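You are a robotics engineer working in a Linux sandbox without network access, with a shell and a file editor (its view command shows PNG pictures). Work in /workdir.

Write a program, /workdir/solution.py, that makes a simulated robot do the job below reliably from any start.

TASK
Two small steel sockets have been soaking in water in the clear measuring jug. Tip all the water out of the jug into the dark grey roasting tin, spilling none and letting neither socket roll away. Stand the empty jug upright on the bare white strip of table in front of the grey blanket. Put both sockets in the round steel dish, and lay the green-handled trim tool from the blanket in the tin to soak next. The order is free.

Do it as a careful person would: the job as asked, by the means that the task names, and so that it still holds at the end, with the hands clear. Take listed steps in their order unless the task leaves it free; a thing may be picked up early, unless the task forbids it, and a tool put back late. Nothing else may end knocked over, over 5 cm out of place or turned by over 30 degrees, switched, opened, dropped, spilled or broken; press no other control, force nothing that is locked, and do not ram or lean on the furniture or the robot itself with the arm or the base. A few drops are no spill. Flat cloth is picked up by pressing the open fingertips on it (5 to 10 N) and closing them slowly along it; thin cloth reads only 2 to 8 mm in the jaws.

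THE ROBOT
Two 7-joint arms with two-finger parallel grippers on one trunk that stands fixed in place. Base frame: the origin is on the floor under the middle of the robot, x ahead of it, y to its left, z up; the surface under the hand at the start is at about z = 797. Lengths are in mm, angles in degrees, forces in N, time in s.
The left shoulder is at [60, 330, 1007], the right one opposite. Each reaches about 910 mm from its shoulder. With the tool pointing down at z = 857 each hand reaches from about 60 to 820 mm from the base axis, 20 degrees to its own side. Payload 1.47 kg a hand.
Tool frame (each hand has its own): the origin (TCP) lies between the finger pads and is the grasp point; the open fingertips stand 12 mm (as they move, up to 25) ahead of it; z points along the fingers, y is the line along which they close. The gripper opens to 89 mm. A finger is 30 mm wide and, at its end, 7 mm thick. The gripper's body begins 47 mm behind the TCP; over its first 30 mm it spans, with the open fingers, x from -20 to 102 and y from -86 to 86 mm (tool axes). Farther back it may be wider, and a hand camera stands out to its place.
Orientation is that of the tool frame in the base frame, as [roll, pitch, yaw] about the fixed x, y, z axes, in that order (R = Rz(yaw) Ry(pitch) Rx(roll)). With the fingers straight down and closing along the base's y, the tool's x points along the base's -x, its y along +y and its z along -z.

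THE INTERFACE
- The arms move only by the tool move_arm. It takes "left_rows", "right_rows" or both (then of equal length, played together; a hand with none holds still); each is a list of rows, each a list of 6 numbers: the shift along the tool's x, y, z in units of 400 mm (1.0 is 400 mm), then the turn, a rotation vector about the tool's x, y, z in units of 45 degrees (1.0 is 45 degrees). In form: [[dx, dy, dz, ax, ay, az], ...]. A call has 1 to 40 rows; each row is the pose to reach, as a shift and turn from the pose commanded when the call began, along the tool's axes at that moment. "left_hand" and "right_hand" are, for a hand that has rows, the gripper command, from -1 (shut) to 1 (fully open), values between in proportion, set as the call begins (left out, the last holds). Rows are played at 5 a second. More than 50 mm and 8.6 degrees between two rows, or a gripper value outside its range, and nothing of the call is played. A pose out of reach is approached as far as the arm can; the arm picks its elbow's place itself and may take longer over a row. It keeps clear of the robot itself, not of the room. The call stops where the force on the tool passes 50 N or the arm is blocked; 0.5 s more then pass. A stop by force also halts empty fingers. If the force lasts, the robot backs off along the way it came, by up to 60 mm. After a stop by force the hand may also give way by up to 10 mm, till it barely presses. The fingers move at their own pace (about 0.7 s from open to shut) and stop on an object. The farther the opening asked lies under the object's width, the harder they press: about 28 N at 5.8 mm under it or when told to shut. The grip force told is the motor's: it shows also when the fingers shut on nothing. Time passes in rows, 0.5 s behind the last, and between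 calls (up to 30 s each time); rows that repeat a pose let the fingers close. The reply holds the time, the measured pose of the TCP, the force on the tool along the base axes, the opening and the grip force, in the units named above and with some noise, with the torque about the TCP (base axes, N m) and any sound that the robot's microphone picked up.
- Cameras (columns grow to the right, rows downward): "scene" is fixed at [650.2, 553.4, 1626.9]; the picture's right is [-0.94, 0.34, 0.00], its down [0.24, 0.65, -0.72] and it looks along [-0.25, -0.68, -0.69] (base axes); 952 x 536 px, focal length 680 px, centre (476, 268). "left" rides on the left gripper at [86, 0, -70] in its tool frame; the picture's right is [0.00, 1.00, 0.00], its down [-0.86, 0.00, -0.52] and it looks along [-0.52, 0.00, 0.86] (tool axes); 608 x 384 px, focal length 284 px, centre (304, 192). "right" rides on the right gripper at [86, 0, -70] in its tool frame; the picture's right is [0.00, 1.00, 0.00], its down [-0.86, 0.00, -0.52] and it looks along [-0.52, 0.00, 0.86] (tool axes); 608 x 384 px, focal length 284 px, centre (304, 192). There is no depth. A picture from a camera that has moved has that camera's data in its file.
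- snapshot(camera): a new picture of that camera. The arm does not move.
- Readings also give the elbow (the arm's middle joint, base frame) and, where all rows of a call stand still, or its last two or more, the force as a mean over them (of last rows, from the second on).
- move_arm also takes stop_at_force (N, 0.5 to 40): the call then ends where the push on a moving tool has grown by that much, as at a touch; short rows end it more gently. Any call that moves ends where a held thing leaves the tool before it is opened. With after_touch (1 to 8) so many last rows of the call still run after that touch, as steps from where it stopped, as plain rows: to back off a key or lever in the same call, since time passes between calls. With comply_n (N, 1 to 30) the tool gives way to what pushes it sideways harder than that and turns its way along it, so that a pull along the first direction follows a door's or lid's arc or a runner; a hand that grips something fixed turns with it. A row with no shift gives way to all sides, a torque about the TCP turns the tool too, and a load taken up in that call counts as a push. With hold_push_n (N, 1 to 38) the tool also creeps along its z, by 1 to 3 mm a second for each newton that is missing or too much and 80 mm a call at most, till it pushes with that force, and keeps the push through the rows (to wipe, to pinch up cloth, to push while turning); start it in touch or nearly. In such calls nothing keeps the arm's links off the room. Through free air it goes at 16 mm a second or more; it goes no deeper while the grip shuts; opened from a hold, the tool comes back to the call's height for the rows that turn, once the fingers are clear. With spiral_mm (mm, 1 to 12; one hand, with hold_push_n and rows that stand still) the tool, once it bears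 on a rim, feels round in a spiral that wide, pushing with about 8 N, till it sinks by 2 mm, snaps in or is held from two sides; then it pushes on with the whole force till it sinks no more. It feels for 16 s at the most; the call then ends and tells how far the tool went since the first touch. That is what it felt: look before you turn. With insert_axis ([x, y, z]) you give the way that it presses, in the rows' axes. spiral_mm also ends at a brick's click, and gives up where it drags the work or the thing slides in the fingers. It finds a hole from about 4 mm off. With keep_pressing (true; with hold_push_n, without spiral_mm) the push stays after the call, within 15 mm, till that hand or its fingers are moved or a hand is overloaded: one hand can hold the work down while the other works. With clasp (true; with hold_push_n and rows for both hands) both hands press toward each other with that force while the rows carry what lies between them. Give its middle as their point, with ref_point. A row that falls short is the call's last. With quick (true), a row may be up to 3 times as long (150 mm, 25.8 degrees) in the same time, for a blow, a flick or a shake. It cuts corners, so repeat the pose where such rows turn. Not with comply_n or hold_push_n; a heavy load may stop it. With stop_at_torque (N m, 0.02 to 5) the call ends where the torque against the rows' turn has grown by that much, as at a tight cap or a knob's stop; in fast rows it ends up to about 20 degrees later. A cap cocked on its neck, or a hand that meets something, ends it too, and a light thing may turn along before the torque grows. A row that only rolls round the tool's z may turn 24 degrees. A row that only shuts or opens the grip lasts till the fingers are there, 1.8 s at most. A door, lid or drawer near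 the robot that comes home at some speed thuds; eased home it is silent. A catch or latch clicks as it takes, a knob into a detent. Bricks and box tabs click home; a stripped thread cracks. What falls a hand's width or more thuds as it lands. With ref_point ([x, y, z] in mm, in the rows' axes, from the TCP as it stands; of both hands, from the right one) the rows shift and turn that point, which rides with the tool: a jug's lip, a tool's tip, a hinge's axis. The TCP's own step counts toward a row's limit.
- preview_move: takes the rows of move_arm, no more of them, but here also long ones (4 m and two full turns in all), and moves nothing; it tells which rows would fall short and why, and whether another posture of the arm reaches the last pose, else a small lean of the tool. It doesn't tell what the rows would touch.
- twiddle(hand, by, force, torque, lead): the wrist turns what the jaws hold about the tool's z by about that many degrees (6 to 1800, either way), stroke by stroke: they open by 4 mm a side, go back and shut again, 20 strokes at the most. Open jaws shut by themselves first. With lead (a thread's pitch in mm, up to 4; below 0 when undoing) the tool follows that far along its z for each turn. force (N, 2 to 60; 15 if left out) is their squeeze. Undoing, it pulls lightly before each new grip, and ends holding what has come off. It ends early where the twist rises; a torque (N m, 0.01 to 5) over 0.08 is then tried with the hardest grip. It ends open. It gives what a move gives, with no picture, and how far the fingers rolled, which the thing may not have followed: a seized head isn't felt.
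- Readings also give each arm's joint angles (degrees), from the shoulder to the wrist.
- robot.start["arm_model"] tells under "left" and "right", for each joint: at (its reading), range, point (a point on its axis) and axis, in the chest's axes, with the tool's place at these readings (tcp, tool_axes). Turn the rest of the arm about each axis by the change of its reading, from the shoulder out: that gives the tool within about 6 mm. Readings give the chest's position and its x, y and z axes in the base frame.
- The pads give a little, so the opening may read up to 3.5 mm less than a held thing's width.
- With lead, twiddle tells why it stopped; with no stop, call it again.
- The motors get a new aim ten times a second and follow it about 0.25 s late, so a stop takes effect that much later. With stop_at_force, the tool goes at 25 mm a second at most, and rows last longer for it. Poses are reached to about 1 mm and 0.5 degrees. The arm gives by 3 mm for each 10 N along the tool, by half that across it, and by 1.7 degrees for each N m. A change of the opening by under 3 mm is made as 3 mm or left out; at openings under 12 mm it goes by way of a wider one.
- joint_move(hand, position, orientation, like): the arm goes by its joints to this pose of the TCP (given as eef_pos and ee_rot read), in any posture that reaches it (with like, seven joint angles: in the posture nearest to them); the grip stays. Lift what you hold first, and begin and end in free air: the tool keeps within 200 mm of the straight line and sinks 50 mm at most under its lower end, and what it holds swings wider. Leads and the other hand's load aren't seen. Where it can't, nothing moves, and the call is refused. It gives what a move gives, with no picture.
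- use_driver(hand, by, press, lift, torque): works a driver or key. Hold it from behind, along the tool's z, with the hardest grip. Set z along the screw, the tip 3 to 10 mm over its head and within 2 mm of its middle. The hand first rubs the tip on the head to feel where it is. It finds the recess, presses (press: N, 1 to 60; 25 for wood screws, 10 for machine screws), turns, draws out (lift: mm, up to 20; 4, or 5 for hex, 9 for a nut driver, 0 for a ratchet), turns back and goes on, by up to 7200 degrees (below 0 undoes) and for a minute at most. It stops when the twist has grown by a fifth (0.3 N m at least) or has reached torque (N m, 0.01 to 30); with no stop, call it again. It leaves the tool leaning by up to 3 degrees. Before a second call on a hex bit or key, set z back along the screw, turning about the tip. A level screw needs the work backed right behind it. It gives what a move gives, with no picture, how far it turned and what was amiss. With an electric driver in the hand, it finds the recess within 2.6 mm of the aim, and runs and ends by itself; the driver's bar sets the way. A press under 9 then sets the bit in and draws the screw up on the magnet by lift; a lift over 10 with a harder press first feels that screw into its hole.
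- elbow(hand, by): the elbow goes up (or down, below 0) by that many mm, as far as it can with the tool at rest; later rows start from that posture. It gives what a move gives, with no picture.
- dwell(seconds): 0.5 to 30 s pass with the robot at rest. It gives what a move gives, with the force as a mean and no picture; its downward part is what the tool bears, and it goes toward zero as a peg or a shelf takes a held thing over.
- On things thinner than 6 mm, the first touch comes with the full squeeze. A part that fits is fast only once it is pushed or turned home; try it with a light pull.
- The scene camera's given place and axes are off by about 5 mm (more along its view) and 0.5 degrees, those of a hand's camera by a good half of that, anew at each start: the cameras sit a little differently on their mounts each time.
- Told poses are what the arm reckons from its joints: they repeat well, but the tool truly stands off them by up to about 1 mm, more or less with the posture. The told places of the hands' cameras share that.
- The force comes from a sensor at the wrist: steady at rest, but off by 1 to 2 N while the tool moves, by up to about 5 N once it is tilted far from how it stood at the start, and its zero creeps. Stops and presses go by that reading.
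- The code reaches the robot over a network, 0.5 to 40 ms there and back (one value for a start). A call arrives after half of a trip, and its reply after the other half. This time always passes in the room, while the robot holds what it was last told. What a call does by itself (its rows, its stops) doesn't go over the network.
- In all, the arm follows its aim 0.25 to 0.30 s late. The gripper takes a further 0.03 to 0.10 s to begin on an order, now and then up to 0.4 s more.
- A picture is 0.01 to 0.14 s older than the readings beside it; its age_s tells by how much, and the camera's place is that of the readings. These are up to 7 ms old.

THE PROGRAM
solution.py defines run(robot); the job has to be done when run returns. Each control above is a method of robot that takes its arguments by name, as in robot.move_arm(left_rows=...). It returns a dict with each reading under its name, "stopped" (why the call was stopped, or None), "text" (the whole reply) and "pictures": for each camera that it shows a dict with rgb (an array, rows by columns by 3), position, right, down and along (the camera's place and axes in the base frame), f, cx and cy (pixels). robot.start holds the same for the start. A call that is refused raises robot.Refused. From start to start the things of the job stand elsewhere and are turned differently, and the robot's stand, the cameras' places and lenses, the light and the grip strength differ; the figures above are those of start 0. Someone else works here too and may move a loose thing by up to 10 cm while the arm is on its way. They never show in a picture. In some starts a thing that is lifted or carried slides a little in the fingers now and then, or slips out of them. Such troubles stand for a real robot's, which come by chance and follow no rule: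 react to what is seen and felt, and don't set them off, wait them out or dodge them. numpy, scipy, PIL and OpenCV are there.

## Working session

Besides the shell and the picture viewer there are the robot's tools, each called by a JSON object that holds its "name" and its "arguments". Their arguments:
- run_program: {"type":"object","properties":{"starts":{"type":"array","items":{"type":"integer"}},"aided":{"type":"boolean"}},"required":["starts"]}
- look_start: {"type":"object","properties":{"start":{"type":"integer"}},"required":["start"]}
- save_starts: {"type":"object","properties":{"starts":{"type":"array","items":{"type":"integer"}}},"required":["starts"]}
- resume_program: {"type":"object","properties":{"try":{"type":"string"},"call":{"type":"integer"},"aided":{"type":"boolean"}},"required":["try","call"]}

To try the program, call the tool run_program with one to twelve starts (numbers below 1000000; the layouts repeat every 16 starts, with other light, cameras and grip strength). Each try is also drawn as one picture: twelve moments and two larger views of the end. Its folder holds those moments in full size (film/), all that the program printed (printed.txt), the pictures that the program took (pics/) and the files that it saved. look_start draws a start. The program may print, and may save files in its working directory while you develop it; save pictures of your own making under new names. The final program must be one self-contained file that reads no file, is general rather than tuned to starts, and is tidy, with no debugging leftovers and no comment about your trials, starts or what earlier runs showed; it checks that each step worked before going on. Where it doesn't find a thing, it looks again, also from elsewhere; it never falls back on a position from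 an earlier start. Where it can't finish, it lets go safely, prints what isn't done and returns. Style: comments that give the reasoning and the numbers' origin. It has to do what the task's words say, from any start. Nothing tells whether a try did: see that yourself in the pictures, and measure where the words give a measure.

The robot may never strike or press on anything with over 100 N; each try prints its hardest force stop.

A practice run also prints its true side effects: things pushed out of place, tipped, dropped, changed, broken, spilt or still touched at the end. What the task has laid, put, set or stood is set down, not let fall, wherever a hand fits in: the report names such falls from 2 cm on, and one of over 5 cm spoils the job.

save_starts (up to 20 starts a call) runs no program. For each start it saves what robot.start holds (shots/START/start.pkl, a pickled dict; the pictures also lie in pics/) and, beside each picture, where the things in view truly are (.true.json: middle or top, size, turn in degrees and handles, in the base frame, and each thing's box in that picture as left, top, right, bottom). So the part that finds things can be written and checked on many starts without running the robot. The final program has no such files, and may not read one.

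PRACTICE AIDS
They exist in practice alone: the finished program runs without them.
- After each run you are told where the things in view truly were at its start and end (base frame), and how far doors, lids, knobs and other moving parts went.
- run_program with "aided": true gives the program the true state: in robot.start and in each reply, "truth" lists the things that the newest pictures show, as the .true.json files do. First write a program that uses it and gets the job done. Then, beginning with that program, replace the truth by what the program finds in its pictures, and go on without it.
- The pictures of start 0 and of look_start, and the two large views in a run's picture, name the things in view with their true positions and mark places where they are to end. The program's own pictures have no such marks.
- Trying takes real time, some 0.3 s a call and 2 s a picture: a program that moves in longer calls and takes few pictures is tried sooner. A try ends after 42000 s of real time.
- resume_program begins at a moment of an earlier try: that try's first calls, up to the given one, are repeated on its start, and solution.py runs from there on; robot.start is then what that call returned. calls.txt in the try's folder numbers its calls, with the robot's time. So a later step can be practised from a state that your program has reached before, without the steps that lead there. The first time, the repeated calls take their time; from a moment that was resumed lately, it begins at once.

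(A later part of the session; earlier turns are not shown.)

```bash
cd /workdir; sed -n 800,1179p solution.py
```

```text
                self.places[thing] = place
        self.first_places = dict(self.places)
        return True

    def guesses(self, thing):
        """Where a thing was last seen, and then wherever a search of the table shows something like it."""
        if thing in self.places:
            yield self.places[thing]
        for target in self.OVERVIEW + self.FURTHER:
            place, fit = thing.locate(self.look(target, TABLE + 430), target, 300)
            if fit > 0.85 * thing.enough:
                yield place

    def find(self, thing, height=TABLE + 340, offset=(0, 0)):
        """A thing's place now, taken from a picture that has it near the middle, and that picture."""
        for guess in self.guesses(thing):
            for _ in range(3):
                view = self.look(guess, height, offset)
                place, fit = thing.locate(view, guess, 130)
                if fit < 0.85 * thing.enough:
                    break
                if fit > thing.enough and gap(place, guess) < 40:
                    self.places[thing] = place
                    return place, view
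                guess = place
        self.places.pop(thing, None)
        raise Missing(f"the {thing.name} was not found")

    def recall(self, thing):
        return self.places[thing] if thing in self.places else self.find(thing)[0]

    def confirm(self, arm, thing):
        """The last look before a grip: the thing may have been moved while the hand was on its way."""
        place = thing.follow(arm.picture(), self.places[thing])
        if place is not self.places[thing]:
            if place is not None:
                self.places[thing] = place
            raise Trouble(f"the {thing.name} is not where it was")

    # ---- handling

    def take(self, arm, thing, grip, opening, widths, lift):
        """From just over the grip: feels its way down, shuts, checks the width of what it has, lifts, and returns
        that width."""
        above = arm.pose
        touched = arm.feel(grip, 5, 3.5)
        blocked = touched and arm.pose[0][2] > grip[0][2] + 5
        if touched and not blocked:
            arm.move(raised(arm.pose, 2))
        width = None if blocked else arm.grip(0)
        if blocked or not widths[0] < width < widths[1]:
            arm.grip(opening)
            arm.move(above, step=15)
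            raise Trouble("the fingers met something too early" if blocked else f"the fingers shut to {width:.0f} mm")
        self.held, self.handled, self.checked = (arm, thing, arm.pose, opening), True, set()
        self.places.pop(thing, None)
        arm.move(raised(grip, lift), step=15)
        return width

    def bring(self, arm, goal, ways):
        """Carries what the hand holds over a goal, following it if it has been moved. Returns the way on from there."""
        for _ in range(4):
            place = self.places[goal]
            way = max(ways(place), key=lambda way: min(arm.room_from_here(way), Arm.AMPLE - 4))
            if arm.room_from_here(way) < Arm.ROOM:
                raise Trouble(f"the {goal.name} is out of this posture's reach")
            arm.move(way[0], step=22, degrees=5)
            found = goal.follow(arm.picture(), place)
            if found is None:
                # Higher up, and with the camera swung forward, the picture takes in more.
                p, r = way[0]
                arm.move((p + Z * 70, turn(r[:, 1], 15) @ r), step=22, degrees=5)
                found = goal.follow(arm.picture(), place)
                if found is None:
                    raise Trouble(f"the {goal.name} is not where it was")
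            if found is place:
                return way
            self.places[goal] = found
        raise Trouble(f"the {goal.name} doesn't stay in one place")

    def set_down(self, arm, pose, opening):
        """Lowers what the hand holds until it is borne, opens and rises. It may hang lower than when it was taken."""
        arm.move(raised(pose, SLIDE + 20), step=20)
        for _ in range(3):
            before = arm.pose[0][2]
            touched = arm.feel(raised(pose, -10), 3, 2.5)
            height = arm.pose[0][2] - pose[0][2]
            # An early touch may be a sagging end or the sensor's noise; it is firm when going on gains nothing.
            if not touched or height < 4 or before - arm.pose[0][2] < 3:
                break
        if arm.width < 12:
            raise Trouble("the held thing left the fingers")
        if not touched or height > SLIDE + 14:
            raise Trouble(f"the held thing was not borne where it should be, but {height:.0f} mm off that height")
        arm.grip(opening or arm.width + 14)
        self.held = None
        arm.move(raised(pose, 80), step=20)

    def let_go(self):
        """After trouble: puts back what the hand still holds, or notes where it lost it."""
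        if self.held is None:
            return
        arm, thing, home, opening = self.held
        if arm.width > 12:
            try:
                arm.move(raised(arm.pose, 25), raised(home, 105), step=20, degrees=5)
                self.set_down(arm, home, opening)
            except Trouble:
                if arm.width > 12:
                    arm.feel((at(arm.pose[0], TABLE + 15), arm.pose[1]), 4, 3)
                    arm.grip(opening)
                    arm.move(raised(arm.pose, 80), step=20)
        self.held, self.slipped_at = None, arm.pose[0]
        if thing:
            self.places[thing] = np.array([*arm.pose[0][:2], 0])

    # ---- the jug

    def free_spots(self, side):
        """Bare places for the jug in the middle of the strip, to the left (1) or right (-1) of the tin, the best first.
        From 310 mm off the tin's middle on, the jug leaves the hand room to work anywhere in the tin."""
        tin = self.places[TIN]
        for ahead, away in ((40, 380), (140, 320), (-60, 450)):
            target = tin[0] + ahead if self.blanket is None else self.blanket - 130, tin[1] + side * away
            view = self.look(target, TABLE + 430)
            if side < 0:
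                self.blanket = blanket_edge(view, target) or self.blanket
            if self.blanket is not None:
                # The strip is 300 mm wide between the table's edge and the blanket.
                spots = [np.array([self.blanket - 150, tin[1] + side * d, 90]) for d in range(320, 521, 25)]
                spots = [spot for spot in spots if bare(view, spot)]
                if spots:
                    # Where it is to stay it gets some more room; on the left the right arm has to reach it.
                    return sorted(spots, key=lambda spot: abs(gap(spot, tin) - (370 if side < 0 else 0)))
        raise Missing("no bare place was found on the strip")

    def standing_ways(self, spots):
        for spot in spots:
            if TIN.distance(self.places[TIN], spot) > 160:
                for toward in (spot[2], spot[2] + 30, spot[2] - 30):
                    yield [jug_upright((*spot[:2], toward), 100), jug_upright((*spot[:2], toward))]

    def pouring_ways(self, tin):
        # The sockets and the trim tool's handle, should they lie in the tin already, are less than 35 mm high.
        return pouring_ways(tin, 35 if self.pours or self.laid else 0)

    def pour(self, arm, unloaded, gripped):
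        """Tips the held jug out into the tin. unloaded is the force reading of the empty hand, gripped the width
        at which the jug was taken."""
        for _ in range(2):
            way = self.bring(arm, TIN, self.pouring_ways)
            for pace, stages in groupby(zip(POUR, way[1:]), lambda stage: stage[0][3]):
                # Handle and wall draw together toward the rim by 1 mm in 10, so the width tells to 3 mm how far
                # the jug has crept out of the fingers. The hand keeps that much further back along the jug's axis.
                crept = min(3 + 10 * max(gripped - arm.width, 0), SLIDE) * JUG_HAND.T @ Z
                arm.move(*[(p + r @ crept, r) for _, (p, r) in stages], step=12, degrees=pace)
            self.rig.call("dwell", seconds=2)
            self.pours += 1
            arm.move(*way[1 + len(POUR):], step=25, degrees=6)
            # The jug weighs 1.5 N, and 3 N or more with its water.
            if unloaded - arm.weight() < 2.4:
                break
        self.empty = True

    def jug_step(self):
        if self.stood:
            jug, view = self.find(JUG)
            inside = level(jug, 45, TABLE + 15, 1)
            # Seen through the jug, a socket reaches 0.35 or more and the bare floor 0.1.
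            left_in = sockets_in(glint([view], inside), inside, gap(inside, jug) < 32, 0.24)
            if left_in and self.pours < 2 and self.delivered < 2:
                self.empty = False
            # Its foot is 100 mm wide; 75 mm from the strip's middle it is still 25 mm from either edge.
            if self.empty and abs(jug[0] - (self.blanket - 150)) < 75:
                return True
        self.stood = False
        tin, _ = self.find(TIN)
        spots = self.free_spots(-1)
        jug, _ = self.find(JUG)
        del self.places[JUG]            # it goes with the hand, so it is nothing to plan around
        picking = [jug_upright(jug, 70), jug_upright(jug), jug_upright(jug, 85)]
        try:
            middles = [[]] if self.empty else list(self.pouring_ways(tin))
            ends = list(self.standing_ways(spots))[:6]
            ways = [picking + middle + end for middle in middles for end in ends]
            arm, way = self.rig.choose(lambda arm: ways, [self.rig.right])
            final = True
        except Trouble:
            # Beyond the right arm's reach: the left arm stands it next to the tin first.
            self.places[JUG] = jug
            spots = self.free_spots(1)
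            del self.places[JUG]
            ways = [picking + end for end in self.standing_ways(spots)]
            arm, way = self.rig.choose(lambda arm: ways, [self.rig.left])
            final = False
        arm.go(way[0], then=way[1:], opening=78)
        self.places[JUG] = jug
        unloaded = arm.weight()
        self.confirm(arm, JUG)
        gripped = self.take(arm, JUG, way[1], 78, (44, 56), 85)
        if final and not self.empty:
            self.pour(arm, unloaded, gripped)
        ends = list(self.standing_ways(spots))
        end = max(ends, key=lambda end: min(arm.room_from_here(end), Arm.AMPLE - 4), default=None)
        if end is None or arm.room_from_here(end) < Arm.ROOM:
            raise Trouble("no bare place on the strip is within this posture's reach")
        arm.move(end[0], step=22, degrees=5)
        self.set_down(arm, end[1], 78)
        spout = end[1][1] @ JUG_HAND.T @ X
        self.places[JUG], self.stood = np.array([*(end[1][0] - spout * JUG_GRIP[0])[:2], bearing(spout)]), final
        return False

    # ---- the sockets

    def close_look(self, place, floor, reach, allowed, first=None):
        """The sockets around a place and the heading square to each, from three sides. The first view may be given."""
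        lengthwise = 0, 0, wrap(place[2] - 90, 180) + 90
        views = [first or self.look(place, CLOSE, (-20, 0))]
        views += [self.look(place, CLOSE, beside(lengthwise, along, -20, 0)) for along in (70, -70)]
        points = level(place, reach, floor + 13, 1)
        sockets = sockets_in(glint(views, points), points, allowed(points))
        return [(socket, crosswise(views, socket)) for socket in sockets]

    def strays(self):
        """Places on the open table where something of a socket's size lies that wasn't there at first."""
        around = self.places[TIN] if self.slipped_at is None else self.slipped_at
        points = level(around, 300, TABLE + 13, 1)
        # A tall thing hides table beside it in a picture, the more the taller it is.
        open_table = np.all([thing.distance(place, points) > thing.height / 4
                             for thing, place in [*self.places.items(), *self.first_places.items()]], 0)
        for target, before in zip(self.OVERVIEW, self.overview):
            yield from sockets_in(change(before, self.look(target, TABLE + 430), points), points, open_table)

    def socket_in_tin(self):
        """A socket's place, the heading square to it, the height of its floor and a function for the room around it."""
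        def wall(points):
            return -box_distance(*local(tin, points), (120, 76), 20)

        def room(points):
            return np.min([wall(points)] + [gap(points, other) - 16 for other, _ in found[1:]], 0)

        # The first close view mostly shows the tin where it was; where it leaves a doubt, the tin is looked for anew.
        tin = self.recall(TIN)
        view = self.look(tin, CLOSE, (-20, 0))
        seen, fit = TIN.locate(view, tin, 20)
        if fit < TIN.enough or gap(seen, tin) > 4 or abs(wrap(seen[2] - tin[2], 180)) > 2:
            tin, view = self.find(TIN)[0], None
        # Once the trim tool lies in the tin, its steel would be taken for sockets.
        found = [] if self.laid else self.close_look(tin, TIN_FLOOR, 160, lambda points: wall(points) > 8, view)
        return (*found[0], TIN_FLOOR, room) if found else None

    def socket_on_table(self):
        """The same for a socket that has got onto the open table."""
        def room(points):
            return np.min([thing.distance(place, points) for thing, place in self.places.items()], 0)

        for stray in self.strays():
            # Within 12 mm there is room for one socket only, so an edge beside it can't be taken for a second.
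            found = self.close_look(at(stray, 0), TABLE + 2, 50, lambda points: gap(points, stray) < 12)
            if found:
                return *found[0], TABLE + 2, room
        raise Missing("no further socket was found in the tin or on the table")

    def sockets_in_dish(self):
        """The dish's place and the places of the sockets in it."""
        # Seen at a slant, a standing socket shows its dark side against the dish's bright floor.
        dish, view = self.find(DISH, TABLE + 290, (-90, -50))
        points = level(dish, 70, DISH_FLOOR + 11, 1)
        found = sockets_in(glint([view], points) * (gap(points, dish) < 58), points, gap(points, dish) < 50)
        # One picture may miss a socket or take a shadow for one, so an unexpected count is checked from three sides.
        if len(found) != min(self.delivered, 2):
            close = self.close_look(dish, DISH_FLOOR, 70, lambda points: gap(points, dish) < 50)
            found = [socket for socket, _ in close] or found
        return dish, found

    def socket_step(self):
        dish, in_dish = self.sockets_in_dish()
        if len(in_dish) == 2 and self.delivered >= 2:
            return True
        found = self.socket_in_tin()
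        if found is None and len(in_dish) == 2:
            # One has slipped into the dish. It belongs there, and near the wall the fingers would only shove the dish.
            print("A socket lies in the dish without having been set down there; it is left as it is")
            self.delivered = 2
            return True
        socket, across, floor, room = found or self.socket_on_table()
        others = [at(other - dish, 0) for other in in_dish]
        grips = socket_grips(socket, across, floor, room, self.places.get(JUG), self.tried)

        def ways(arm):
            for grip, _ in grips:
                for end in dish_ways(dish, others, arm.kin.shoulder):
                    yield [(at(socket, TRAVEL), grip[1]), grip, (at(socket, LOW + 10), grip[1]), *end]

        arm, way = self.rig.choose(ways, self.arms)
        opening = next(opening for grip, opening in grips if grip is way[1])
        self.tried.append(way[1])
        arm.go(raised(way[1], 60), then=way[1:], opening=opening)
        # The last look before the grip. The socket goes along if the tin is moved, so both are checked.
        view, points = arm.picture(), level(socket, 50, socket[2], 1)
        pushed = TIN.follow(view, self.places[TIN]) if floor == TIN_FLOOR else None
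        if (pushed is not None and pushed is not self.places[TIN]
                or not sockets_in(glint([view], points), points, gap(points, socket) < 8)):
            raise Trouble("the socket is not where it was")
        self.take(arm, None, way[1], opening, (17, 39), LOW + 10 - way[1][0][2])
        end = self.bring(arm, DISH, lambda dish: dish_ways(dish, others, arm.kin.shoulder))
        self.set_down(arm, end[1], None)
        self.delivered += 1
        return False

    # ---- the trim tool

    def tool_step(self):
        tool, view = self.find(TOOL)
        ends = np.array([beside(tool, along, 0, 0) for along in (TOOL.low[0], TOOL.high[0])])
        # If it lies in the tin, the same picture shows the tin's rim, which is 9 mm wide, around both its ends.
        around, fit = TIN.locate(view, ends.mean(0), 50)
        self.laid = fit > TIN.enough and TIN.distance(around, ends).max() < -14
        if self.laid:
            return True
        # The tin is looked at once more on the way there, so its last place will do unless something went wrong.
        tin = self.find(TIN)[0] if self.spent[self.tool_step] else self.recall(TIN)

        def ways(_):
            for lean in (0, 15, 30):
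                # The lower corner of a leaning fingertip dips, so the hand stays that much higher.
                grip = at(tool, TOOL_GRIP + lean / 8), hand_down(tool[2], lean)
                for end in laying_ways(tin, tool[2], lean):
                    yield [raised(grip, 60), grip, raised(grip, 105), *end]

        arm, way = self.rig.choose(ways, self.arms)
        lean = np.degrees(np.arccos(min(-way[1][1][2, 2], 1)))
        arm.go(way[0], then=way[1:], opening=54)
        self.confirm(arm, TOOL)
        self.take(arm, TOOL, way[1], 54, (26, 38), 105)         # the handle is 34 mm thick
        end = self.bring(arm, TIN, lambda tin: laying_ways(tin, tool[2], lean))
        self.set_down(arm, end[1], 50)
        self.places[TOOL] = np.array([*end[1][0][:2], bearing(end[1][1][:, 0])])
        return False

    # ---- the whole

    def attempt(self, step):
        """Repeats a step until it sees its work done. Returns None, or the last trouble if it could not be done."""
        while step not in self.checked and self.spent[step] < self.TRIES:
            try:
                if step():
                    self.checked.add(step)
                else:
                    self.spent[step] += 1
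            except Trouble as trouble:
                self.spent[step] += 1
                self.troubles[step] = trouble
                print(f"At {self.rig.last['clock']:.0f} s: {trouble}")
                try:
                    self.let_go()
                except Trouble as further:
                    print(f"While letting go: {further}")
                if isinstance(trouble, Missing):
                    break
        return None if step in self.checked else self.troubles.get(step, "it did not hold")


def run(robot):
    job = Job(robot)
    job.attempt(job.survey)
    steps = {"tip the jug out into the tin and stand it on the strip": job.jug_step,
             "put both sockets in the dish": job.socket_step,
             "lay the trim tool in the tin": job.tool_step}
    # Every further round sees whether everything still holds and mends what doesn't, until one has nothing to do.
    for later in (False, True, True, True):
        job.handled, troubles = False, {}
        for text, step in steps.items():
            troubles[text] = job.attempt(step)
            if troubles[text] and not later:
                break           # the later steps would make this one harder to mend
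        if later and not job.handled:
            break
    for text, trouble in troubles.items():
        print(f"Not done: {text} ({trouble})" if trouble else f"Done: {text}")
```

{"name": "run_program", "arguments": {"starts": [262,263,264,265,266,267]}}

```text
start 262: the program ran to its end; ended at 228 s after 101 calls; force stops 0; side effects: none; picture: runs/030_start262/film.png
truly, at the start (base frame, mm): measuring jug middle [450.0, 155.0, 869.0], turned -90.0 degrees; roasting tin middle [314.0, -365.0, 822.0], turned -89.0 degrees; bare table strip top [375.0, -250.0, 797.0], turned -90.0 degrees; 17 mm socket middle [470.0, 150.0, 815.0], turned -90.0 degrees; steel parts dish middle [640.0, -20.0, 821.0], turned -90.0 degrees; trim clip tool middle [686.0, -202.0, 813.0], turned -90.0 degrees
truly, at the end (base frame, mm): measuring jug middle [378.0, -749.0, 869.0], turned -90.0 degrees; roasting tin middle [314.0, -365.0, 822.0], turned -89.0 degrees; bare table strip top [375.0, -250.0, 797.0], turned -90.0 degrees; 17 mm socket middle [653.0, -12.0, 824.0], turned -152.0 degrees; steel parts dish middle [640.0, -20.0, 821.0], turned -90.0 degrees; 19 mm socket middle [612.0, -34.0, 828.0], turned -92.0 degrees; trim clip tool middle [313.0, -366.0, 814.0], turned -54.0 degrees; flashlight button middle [691.0, -157.0, 834.0], slid to -0.0 (shut 0.0, open 2.0); flashlight middle [706.0, -148.0, 817.0], turned -58.0 degrees; lockout tail cap middle [773.0, -105.0, 813.0], turned to 0.0 degrees (shut 0.0, open 90.0); 13 mm hex socket middle [757.0, -217.0, 813.0], turned 110.0 degrees; star-drive screw middle [753.0, -262.0, 806.0], turned -152.0 degrees; star-drive screw middle [742.0, -279.0, 806.0], turned -163.0 degrees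; rusty hex screw middle [749.0, -289.0, 806.0], turned -172.0 degrees; wire brush middle [775.0, 210.0, 817.0], turned -86.0 degrees; rusty hex screw middle [756.0, -298.0, 806.0], turned -171.0 degrees
truly, parts that move: lockout tail cap turns from 0 (shut) to 90 (open) degrees: 0 at the start, 0 to 0 on the way, 0 at the end; swivel drive turns from -10 (shut) to 115 (open) degrees: 0 at the start, 0 to 0 on the way, 0 at the end; pliers handle turns from 0 (shut) to 22 (open) degrees: -0 at the start, -0 to -0 on the way, -0 at the end; far left captive bolt slides from 0 (shut) to 10 (open) mm: -0 at the start, -0 to -0 on the way, -0 at the end; flashlight button slides from 0 (shut) to 2 (open) mm: -0 at the start, -0 to -0 on the way, -0 at the end; near left captive bolt slides from 0 (shut) to 10 (open) mm: -0 at the start, -0 to -0 on the way, -0 at the end
Done: tip the jug out into the tin and stand it on the strip
Done: put both sockets in the dish
Done: lay the trim tool in the tin

start 263: the program ran to its end; ended at 212 s after 95 calls; force stops 0; side effects: none; picture: runs/030_start263/film.png
truly, at the start (base frame, mm): measuring jug middle [500.0, 205.0, 869.0], turned -90.0 degrees; roasting tin middle [404.0, -127.0, 822.0], turned -64.0 degrees; bare table strip top [425.0, -200.0, 797.0], turned -90.0 degrees; 17 mm socket middle [520.0, 200.0, 815.0], turned -90.0 degrees; steel parts dish middle [690.0, 30.0, 821.0], turned -90.0 degrees; trim clip tool middle [736.0, -152.0, 813.0], turned -90.0 degrees
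truly, at the end (base frame, mm): measuring jug middle [429.0, -511.0, 869.0], turned -88.0 degrees; roasting tin middle [404.0, -127.0, 822.0], turned -64.0 degrees; bare table strip top [425.0, -200.0, 797.0], turned -90.0 degrees; 17 mm socket middle [708.0, 39.0, 824.0], turned 160.0 degrees; steel parts dish middle [690.0, 30.0, 821.0], turned -90.0 degrees; 19 mm socket middle [660.0, 14.0, 825.0], turned -59.0 degrees; trim clip tool middle [402.0, -126.0, 814.0], turned -28.0 degrees; flashlight button middle [741.0, -107.0, 834.0], slid to -0.0 (shut 0.0, open 2.0); flashlight middle [756.0, -98.0, 817.0], turned -58.0 degrees; lockout tail cap middle [823.0, -55.0, 813.0], turned to 0.0 degrees (shut 0.0, open 90.0); 13 mm hex socket middle [807.0, -167.0, 813.0], turned 110.0 degrees; star-drive screw middle [803.0, -212.0, 806.0], turned -152.0 degrees; star-drive screw middle [792.0, -229.0, 806.0], turned -163.0 degrees; rusty hex screw middle [799.0, -239.0, 806.0], turned -172.0 degrees; wire brush middle [825.0, 260.0, 817.0], turned -86.0 degrees; rusty hex screw middle [806.0, -248.0, 806.0], turned -171.0 degrees
truly, parts that move: lockout tail cap turns from 0 (shut) to 90 (open) degrees: 0 at the start, 0 to 0 on the way, 0 at the end; pliers handle turns from 0 (shut) to 22 (open) degrees: -0 at the start, -0 to -0 on the way, -0 at the end; near left captive bolt slides from 0 (shut) to 10 (open) mm: -0 at the start, -0 to -0 on the way, -0 at the end; swivel drive turns from -10 (shut) to 115 (open) degrees: 0 at the start, 0 to 0 on the way, 0 at the end; flashlight button slides from 0 (shut) to 2 (open) mm: -0 at the start, -0 to -0 on the way, -0 at the end; swivel block turns from -40 (shut) to 40 (open) degrees: -0 at the start, -0 to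 -0 on the way, -0 at the end
Done: tip the jug out into the tin and stand it on the strip
Done: put both sockets in the dish
Done: lay the trim tool in the tin

start 264: the program ran to its end; ended at 239 s after 108 calls; force stops 0; side effects: none; picture: runs/030_start264/film.png
truly, at the start (base frame, mm): measuring jug middle [500.0, 205.0, 869.0], turned -90.0 degrees; roasting tin middle [375.0, -297.0, 822.0], turned 84.0 degrees; bare table strip top [425.0, -200.0, 797.0], turned -90.0 degrees; 17 mm socket middle [520.0, 200.0, 815.0], turned -90.0 degrees; steel parts dish middle [690.0, 30.0, 821.0], turned -90.0 degrees; trim clip tool middle [736.0, -152.0, 813.0], turned -90.0 degrees
truly, at the end (base frame, mm): measuring jug middle [431.0, -681.0, 869.0], turned -84.0 degrees; roasting tin middle [375.0, -297.0, 822.0], turned 84.0 degrees; bare table strip top [425.0, -200.0, 797.0], turned -90.0 degrees; 17 mm socket middle [706.0, 40.0, 824.0], turned 121.0 degrees; steel parts dish middle [690.0, 30.0, 821.0], turned -90.0 degrees; 19 mm socket middle [672.0, 20.0, 825.0], turned -60.0 degrees; trim clip tool middle [378.0, -296.0, 814.0], turned -62.0 degrees; flashlight button middle [741.0, -107.0, 834.0], slid to -0.0 (shut 0.0, open 2.0); flashlight middle [756.0, -98.0, 817.0], turned -58.0 degrees; lockout tail cap middle [823.0, -55.0, 813.0], turned to 0.0 degrees (shut 0.0, open 90.0); 13 mm hex socket middle [807.0, -167.0, 813.0], turned 110.0 degrees; star-drive screw middle [803.0, -212.0, 806.0], turned -152.0 degrees; star-drive screw middle [792.0, -229.0, 806.0], turned -163.0 degrees; rusty hex screw middle [799.0, -239.0, 806.0], turned -172.0 degrees; wire brush middle [825.0, 260.0, 817.0],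 turned -86.0 degrees; rusty hex screw middle [806.0, -248.0, 806.0], turned -171.0 degrees
truly, parts that move: lockout tail cap turns from 0 (shut) to 90 (open) degrees: 0 at the start, 0 to 0 on the way, 0 at the end; pliers handle turns from 0 (shut) to 22 (open) degrees: -0 at the start, -0 to -0 on the way, -0 at the end; near left captive bolt slides from 0 (shut) to 10 (open) mm: -0 at the start, -0 to -0 on the way, -0 at the end; swivel drive turns from -10 (shut) to 115 (open) degrees: 0 at the start, 0 to 0 on the way, 0 at the end; far left captive bolt slides from 0 (shut) to 10 (open) mm: -0 at the start, -0 to -0 on the way, -0 at the end; flashlight button slides from 0 (shut) to 2 (open) mm: -0 at the start, -0 to -0 on the way, -0 at the end
At 200 s: stopped in row 9 (right hand): the held thing left the tool; the commanded pose is now the measured one
Done: tip the jug out into the tin and stand it on the strip
Done: put both sockets in the dish
Done: lay the trim tool in the tin

start 265: the program ran to its end; ended at 220 s after 105 calls; force stops 0; side effects: none; picture: runs/030_start265/film.png
truly, at the start (base frame, mm): measuring jug middle [450.0, 205.0, 869.0], turned -90.0 degrees; roasting tin middle [344.0, -82.0, 822.0], turned -96.0 degrees; bare table strip top [375.0, -200.0, 797.0], turned -90.0 degrees; 17 mm socket middle [470.0, 200.0, 815.0], turned -90.0 degrees; steel parts dish middle [634.0, 60.0, 821.0], turned 174.0 degrees; trim clip tool middle [686.0, -152.0, 813.0], turned -90.0 degrees
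truly, at the end (base frame, mm): measuring jug middle [375.0, -468.0, 869.0], turned -95.0 degrees; roasting tin middle [344.0, -82.0, 822.0], turned -96.0 degrees; bare table strip top [375.0, -200.0, 797.0], turned -90.0 degrees; 17 mm socket middle [651.0, 71.0, 824.0], turned 123.0 degrees; steel parts dish middle [634.0, 60.0, 821.0], turned 175.0 degrees; 19 mm socket middle [618.0, 49.0, 825.0], turned 125.0 degrees; trim clip tool middle [346.0, -80.0, 814.0], turned -61.0 degrees; flashlight button middle [691.0, -107.0, 834.0], slid to -0.0 (shut 0.0, open 2.0); flashlight middle [706.0, -98.0, 817.0], turned -57.0 degrees; lockout tail cap middle [773.0, -55.0, 813.0], turned to 0.0 degrees (shut 0.0, open 90.0); 13 mm hex socket middle [757.0, -167.0, 813.0], turned 110.0 degrees; wire brush middle [775.0, 260.0, 817.0], turned -86.0 degrees; star-drive screw middle [753.0, -212.0, 806.0], turned -152.0 degrees; star-drive screw middle [742.0, -229.0, 806.0], turned -163.0 degrees; rusty hex screw middle [749.0, -239.0, 806.0], turned -172.0 degrees; E6 star socket middle [851.0, -122.0, 809.0], turned 99.0 degrees
truly, parts that move: lockout tail cap turns from 0 (shut) to 90 (open) degrees: 0 at the start, 0 to 0 on the way, 0 at the end; near left captive bolt slides from 0 (shut) to 10 (open) mm: -0 at the start, -0 to -0 on the way, -0 at the end; pliers handle turns from 0 (shut) to 22 (open) degrees: -0 at the start, -0 to -0 on the way, -0 at the end; swivel drive turns from -10 (shut) to 115 (open) degrees: 0 at the start, 0 to 0 on the way, 0 at the end; far left captive bolt slides from 0 (shut) to 10 (open) mm: -0 at the start, -0 to -0 on the way, -0 at the end; flashlight button slides from 0 (shut) to 2 (open) mm: -0 at the start, -0 to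 -0 on the way, -0 at the end
Done: tip the jug out into the tin and stand it on the strip
Done: put both sockets in the dish
Done: lay the trim tool in the tin

start 266: the program ran to its end; ended at 227 s after 106 calls; force stops 0; side effects: none; picture: runs/030_start266/film.png
truly, at the start (base frame, mm): measuring jug middle [450.0, 205.0, 869.0], turned -90.0 degrees; roasting tin middle [355.0, -180.0, 822.0], turned -83.0 degrees; bare table strip top [375.0, -200.0, 797.0], turned -90.0 degrees; 17 mm socket middle [470.0, 200.0, 815.0], turned -90.0 degrees; steel parts dish middle [640.0, 30.0, 821.0], turned -90.0 degrees; trim clip tool middle [686.0, -152.0, 813.0], turned -90.0 degrees
truly, at the end (base frame, mm): measuring jug middle [377.0, -565.0, 869.0], turned -91.0 degrees; roasting tin middle [355.0, -180.0, 822.0], turned -83.0 degrees; bare table strip top [375.0, -200.0, 797.0], turned -90.0 degrees; 17 mm socket middle [662.0, 43.0, 824.0], turned 124.0 degrees; steel parts dish middle [640.0, 30.0, 821.0], turned -90.0 degrees; 19 mm socket middle [623.0, 20.0, 825.0], turned -81.0 degrees; trim clip tool middle [355.0, -180.0, 814.0], turned -48.0 degrees; flashlight button middle [691.0, -107.0, 834.0], slid to -0.0 (shut 0.0, open 2.0); flashlight middle [706.0, -98.0, 817.0], turned -58.0 degrees; lockout tail cap middle [773.0, -55.0, 813.0], turned to 0.0 degrees (shut 0.0, open 90.0); 13 mm hex socket middle [757.0, -167.0, 813.0], turned 110.0 degrees; star-drive screw middle [753.0, -212.0, 806.0], turned -152.0 degrees; star-drive screw middle [742.0, -229.0, 806.0], turned -163.0 degrees; rusty hex screw middle [749.0, -239.0, 806.0], turned -172.0 degrees; wire brush middle [775.0, 260.0, 817.0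], turned -86.0 degrees; rusty hex screw middle [756.0, -248.0, 806.0], turned -171.0 degrees
truly, parts that move: lockout tail cap turns from 0 (shut) to 90 (open) degrees: 0 at the start, 0 to 0 on the way, 0 at the end; pliers handle turns from 0 (shut) to 22 (open) degrees: -0 at the start, -0 to -0 on the way, -0 at the end; swivel drive turns from -10 (shut) to 115 (open) degrees: 0 at the start, 0 to 0 on the way, 0 at the end; far left captive bolt slides from 0 (shut) to 10 (open) mm: -0 at the start, -0 to -0 on the way, -0 at the end; flashlight button slides from 0 (shut) to 2 (open) mm: -0 at the start, -0 to -0 on the way, -0 at the end; near left captive bolt slides from 0 (shut) to 10 (open) mm: -0 at the start, -0 to -0 on the way, -0 at the end
Done: tip the jug out into the tin and stand it on the strip
Done: put both sockets in the dish
Done: lay the trim tool in the tin

start 267: the program ran to its end; ended at 235 s after 110 calls; force stops 0; side effects: none; picture: runs/030_start267/film.png
truly, at the start (base frame, mm): measuring jug middle [450.0, 205.0, 869.0], turned -90.0 degrees; roasting tin middle [333.0, -190.0, 822.0], turned 77.0 degrees; bare table strip top [375.0, -200.0, 797.0], turned -90.0 degrees; 17 mm socket middle [470.0, 200.0, 815.0], turned -90.0 degrees; steel parts dish middle [658.0, 60.0, 821.0], turned 1.0 degrees; trim clip tool middle [686.0, -152.0, 813.0], turned -90.0 degrees
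truly, at the end (base frame, mm): measuring jug middle [380.0, -575.0, 869.0], turned -89.0 degrees; roasting tin middle [333.0, -190.0, 822.0], turned 77.0 degrees; bare table strip top [375.0, -200.0, 797.0], turned -90.0 degrees; 17 mm socket middle [674.0, 72.0, 824.0], turned -57.0 degrees; steel parts dish middle [658.0, 60.0, 821.0], turned 1.0 degrees; 19 mm socket middle [636.0, 46.0, 828.0], turned -71.0 degrees; trim clip tool middle [332.0, -190.0, 814.0], turned -68.0 degrees; flashlight button middle [691.0, -107.0, 834.0], slid to -0.0 (shut 0.0, open 2.0); flashlight middle [706.0, -98.0, 817.0], turned -58.0 degrees; lockout tail cap middle [773.0, -55.0, 813.0], turned to 0.0 degrees (shut 0.0, open 90.0); 13 mm hex socket middle [757.0, -167.0, 813.0], turned 110.0 degrees; wire brush middle [775.0, 260.0, 817.0], turned -86.0 degrees; star-drive screw middle [753.0, -212.0, 806.0], turned -152.0 degrees; star-drive screw middle [742.0, -229.0, 806.0], turned -163.0 degrees; E6 star socket middle [851.0, -122.0, 809.0], turned 99.0 degrees; rusty hex screw middle [749.0, -239.0, 806.0], turned -172.0 degrees
truly, parts that move: lockout tail cap turns from 0 (shut) to 90 (open) degrees: 0 at the start, 0 to 0 on the way, 0 at the end; near left captive bolt slides from 0 (shut) to 10 (open) mm: -0 at the start, -0 to -0 on the way, -0 at the end; pliers handle turns from 0 (shut) to 22 (open) degrees: -0 at the start, -0 to -0 on the way, -0 at the end; flashlight button slides from 0 (shut) to 2 (open) mm: -0 at the start, -0 to -0 on the way, -0 at the end; swivel drive turns from -10 (shut) to 115 (open) degrees: 0 at the start, 0 to 0 on the way, 0 at the end
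Done: tip the jug out into the tin and stand it on the strip
Done: put both sockets in the dish
Done: lay the trim tool in the tin
```

```bash
cd /workdir; cat runs/030_start264/printed.txt; sed -n 80,110p runs/030_start264/calls.txt | cut -c1-200
```

```text
At 200 s: stopped in row 9 (right hand): the held thing left the tool; the commanded pose is now the measured one
Done: tip the jug out into the tin and stand it on the strip
Done: put both sockets in the dish
Done: lay the trim tool in the tin
80 187.0 s snapshot
81 189.1 s move_arm
82 189.1 s snapshot
83 191.7 s move_arm
84 191.7 s snapshot
85 195.9 s move_arm
86 197.4 s move_arm
87 199.6 s move_arm
88 202.0 s move_arm
89 202.0 s snapshot
90 204.7 s move_arm
91 204.7 s snapshot
92 208.1 s move_arm
93 208.1 s snapshot
94 212.1 s move_arm
95 213.9 s move_arm
96 216.0 s move_arm
97 220.2 s move_arm
98 220.2 s snapshot
99 221.9 s move_arm
100 226.1 s move_arm
101 227.7 s move_arm
102 229.2 s move_arm
103 232.2 s move_arm
104 232.2 s snapshot
105 234.7 s move_arm
106 234.7 s snapshot
107 239.4 s move_arm
108 239.4 s snapshot
```

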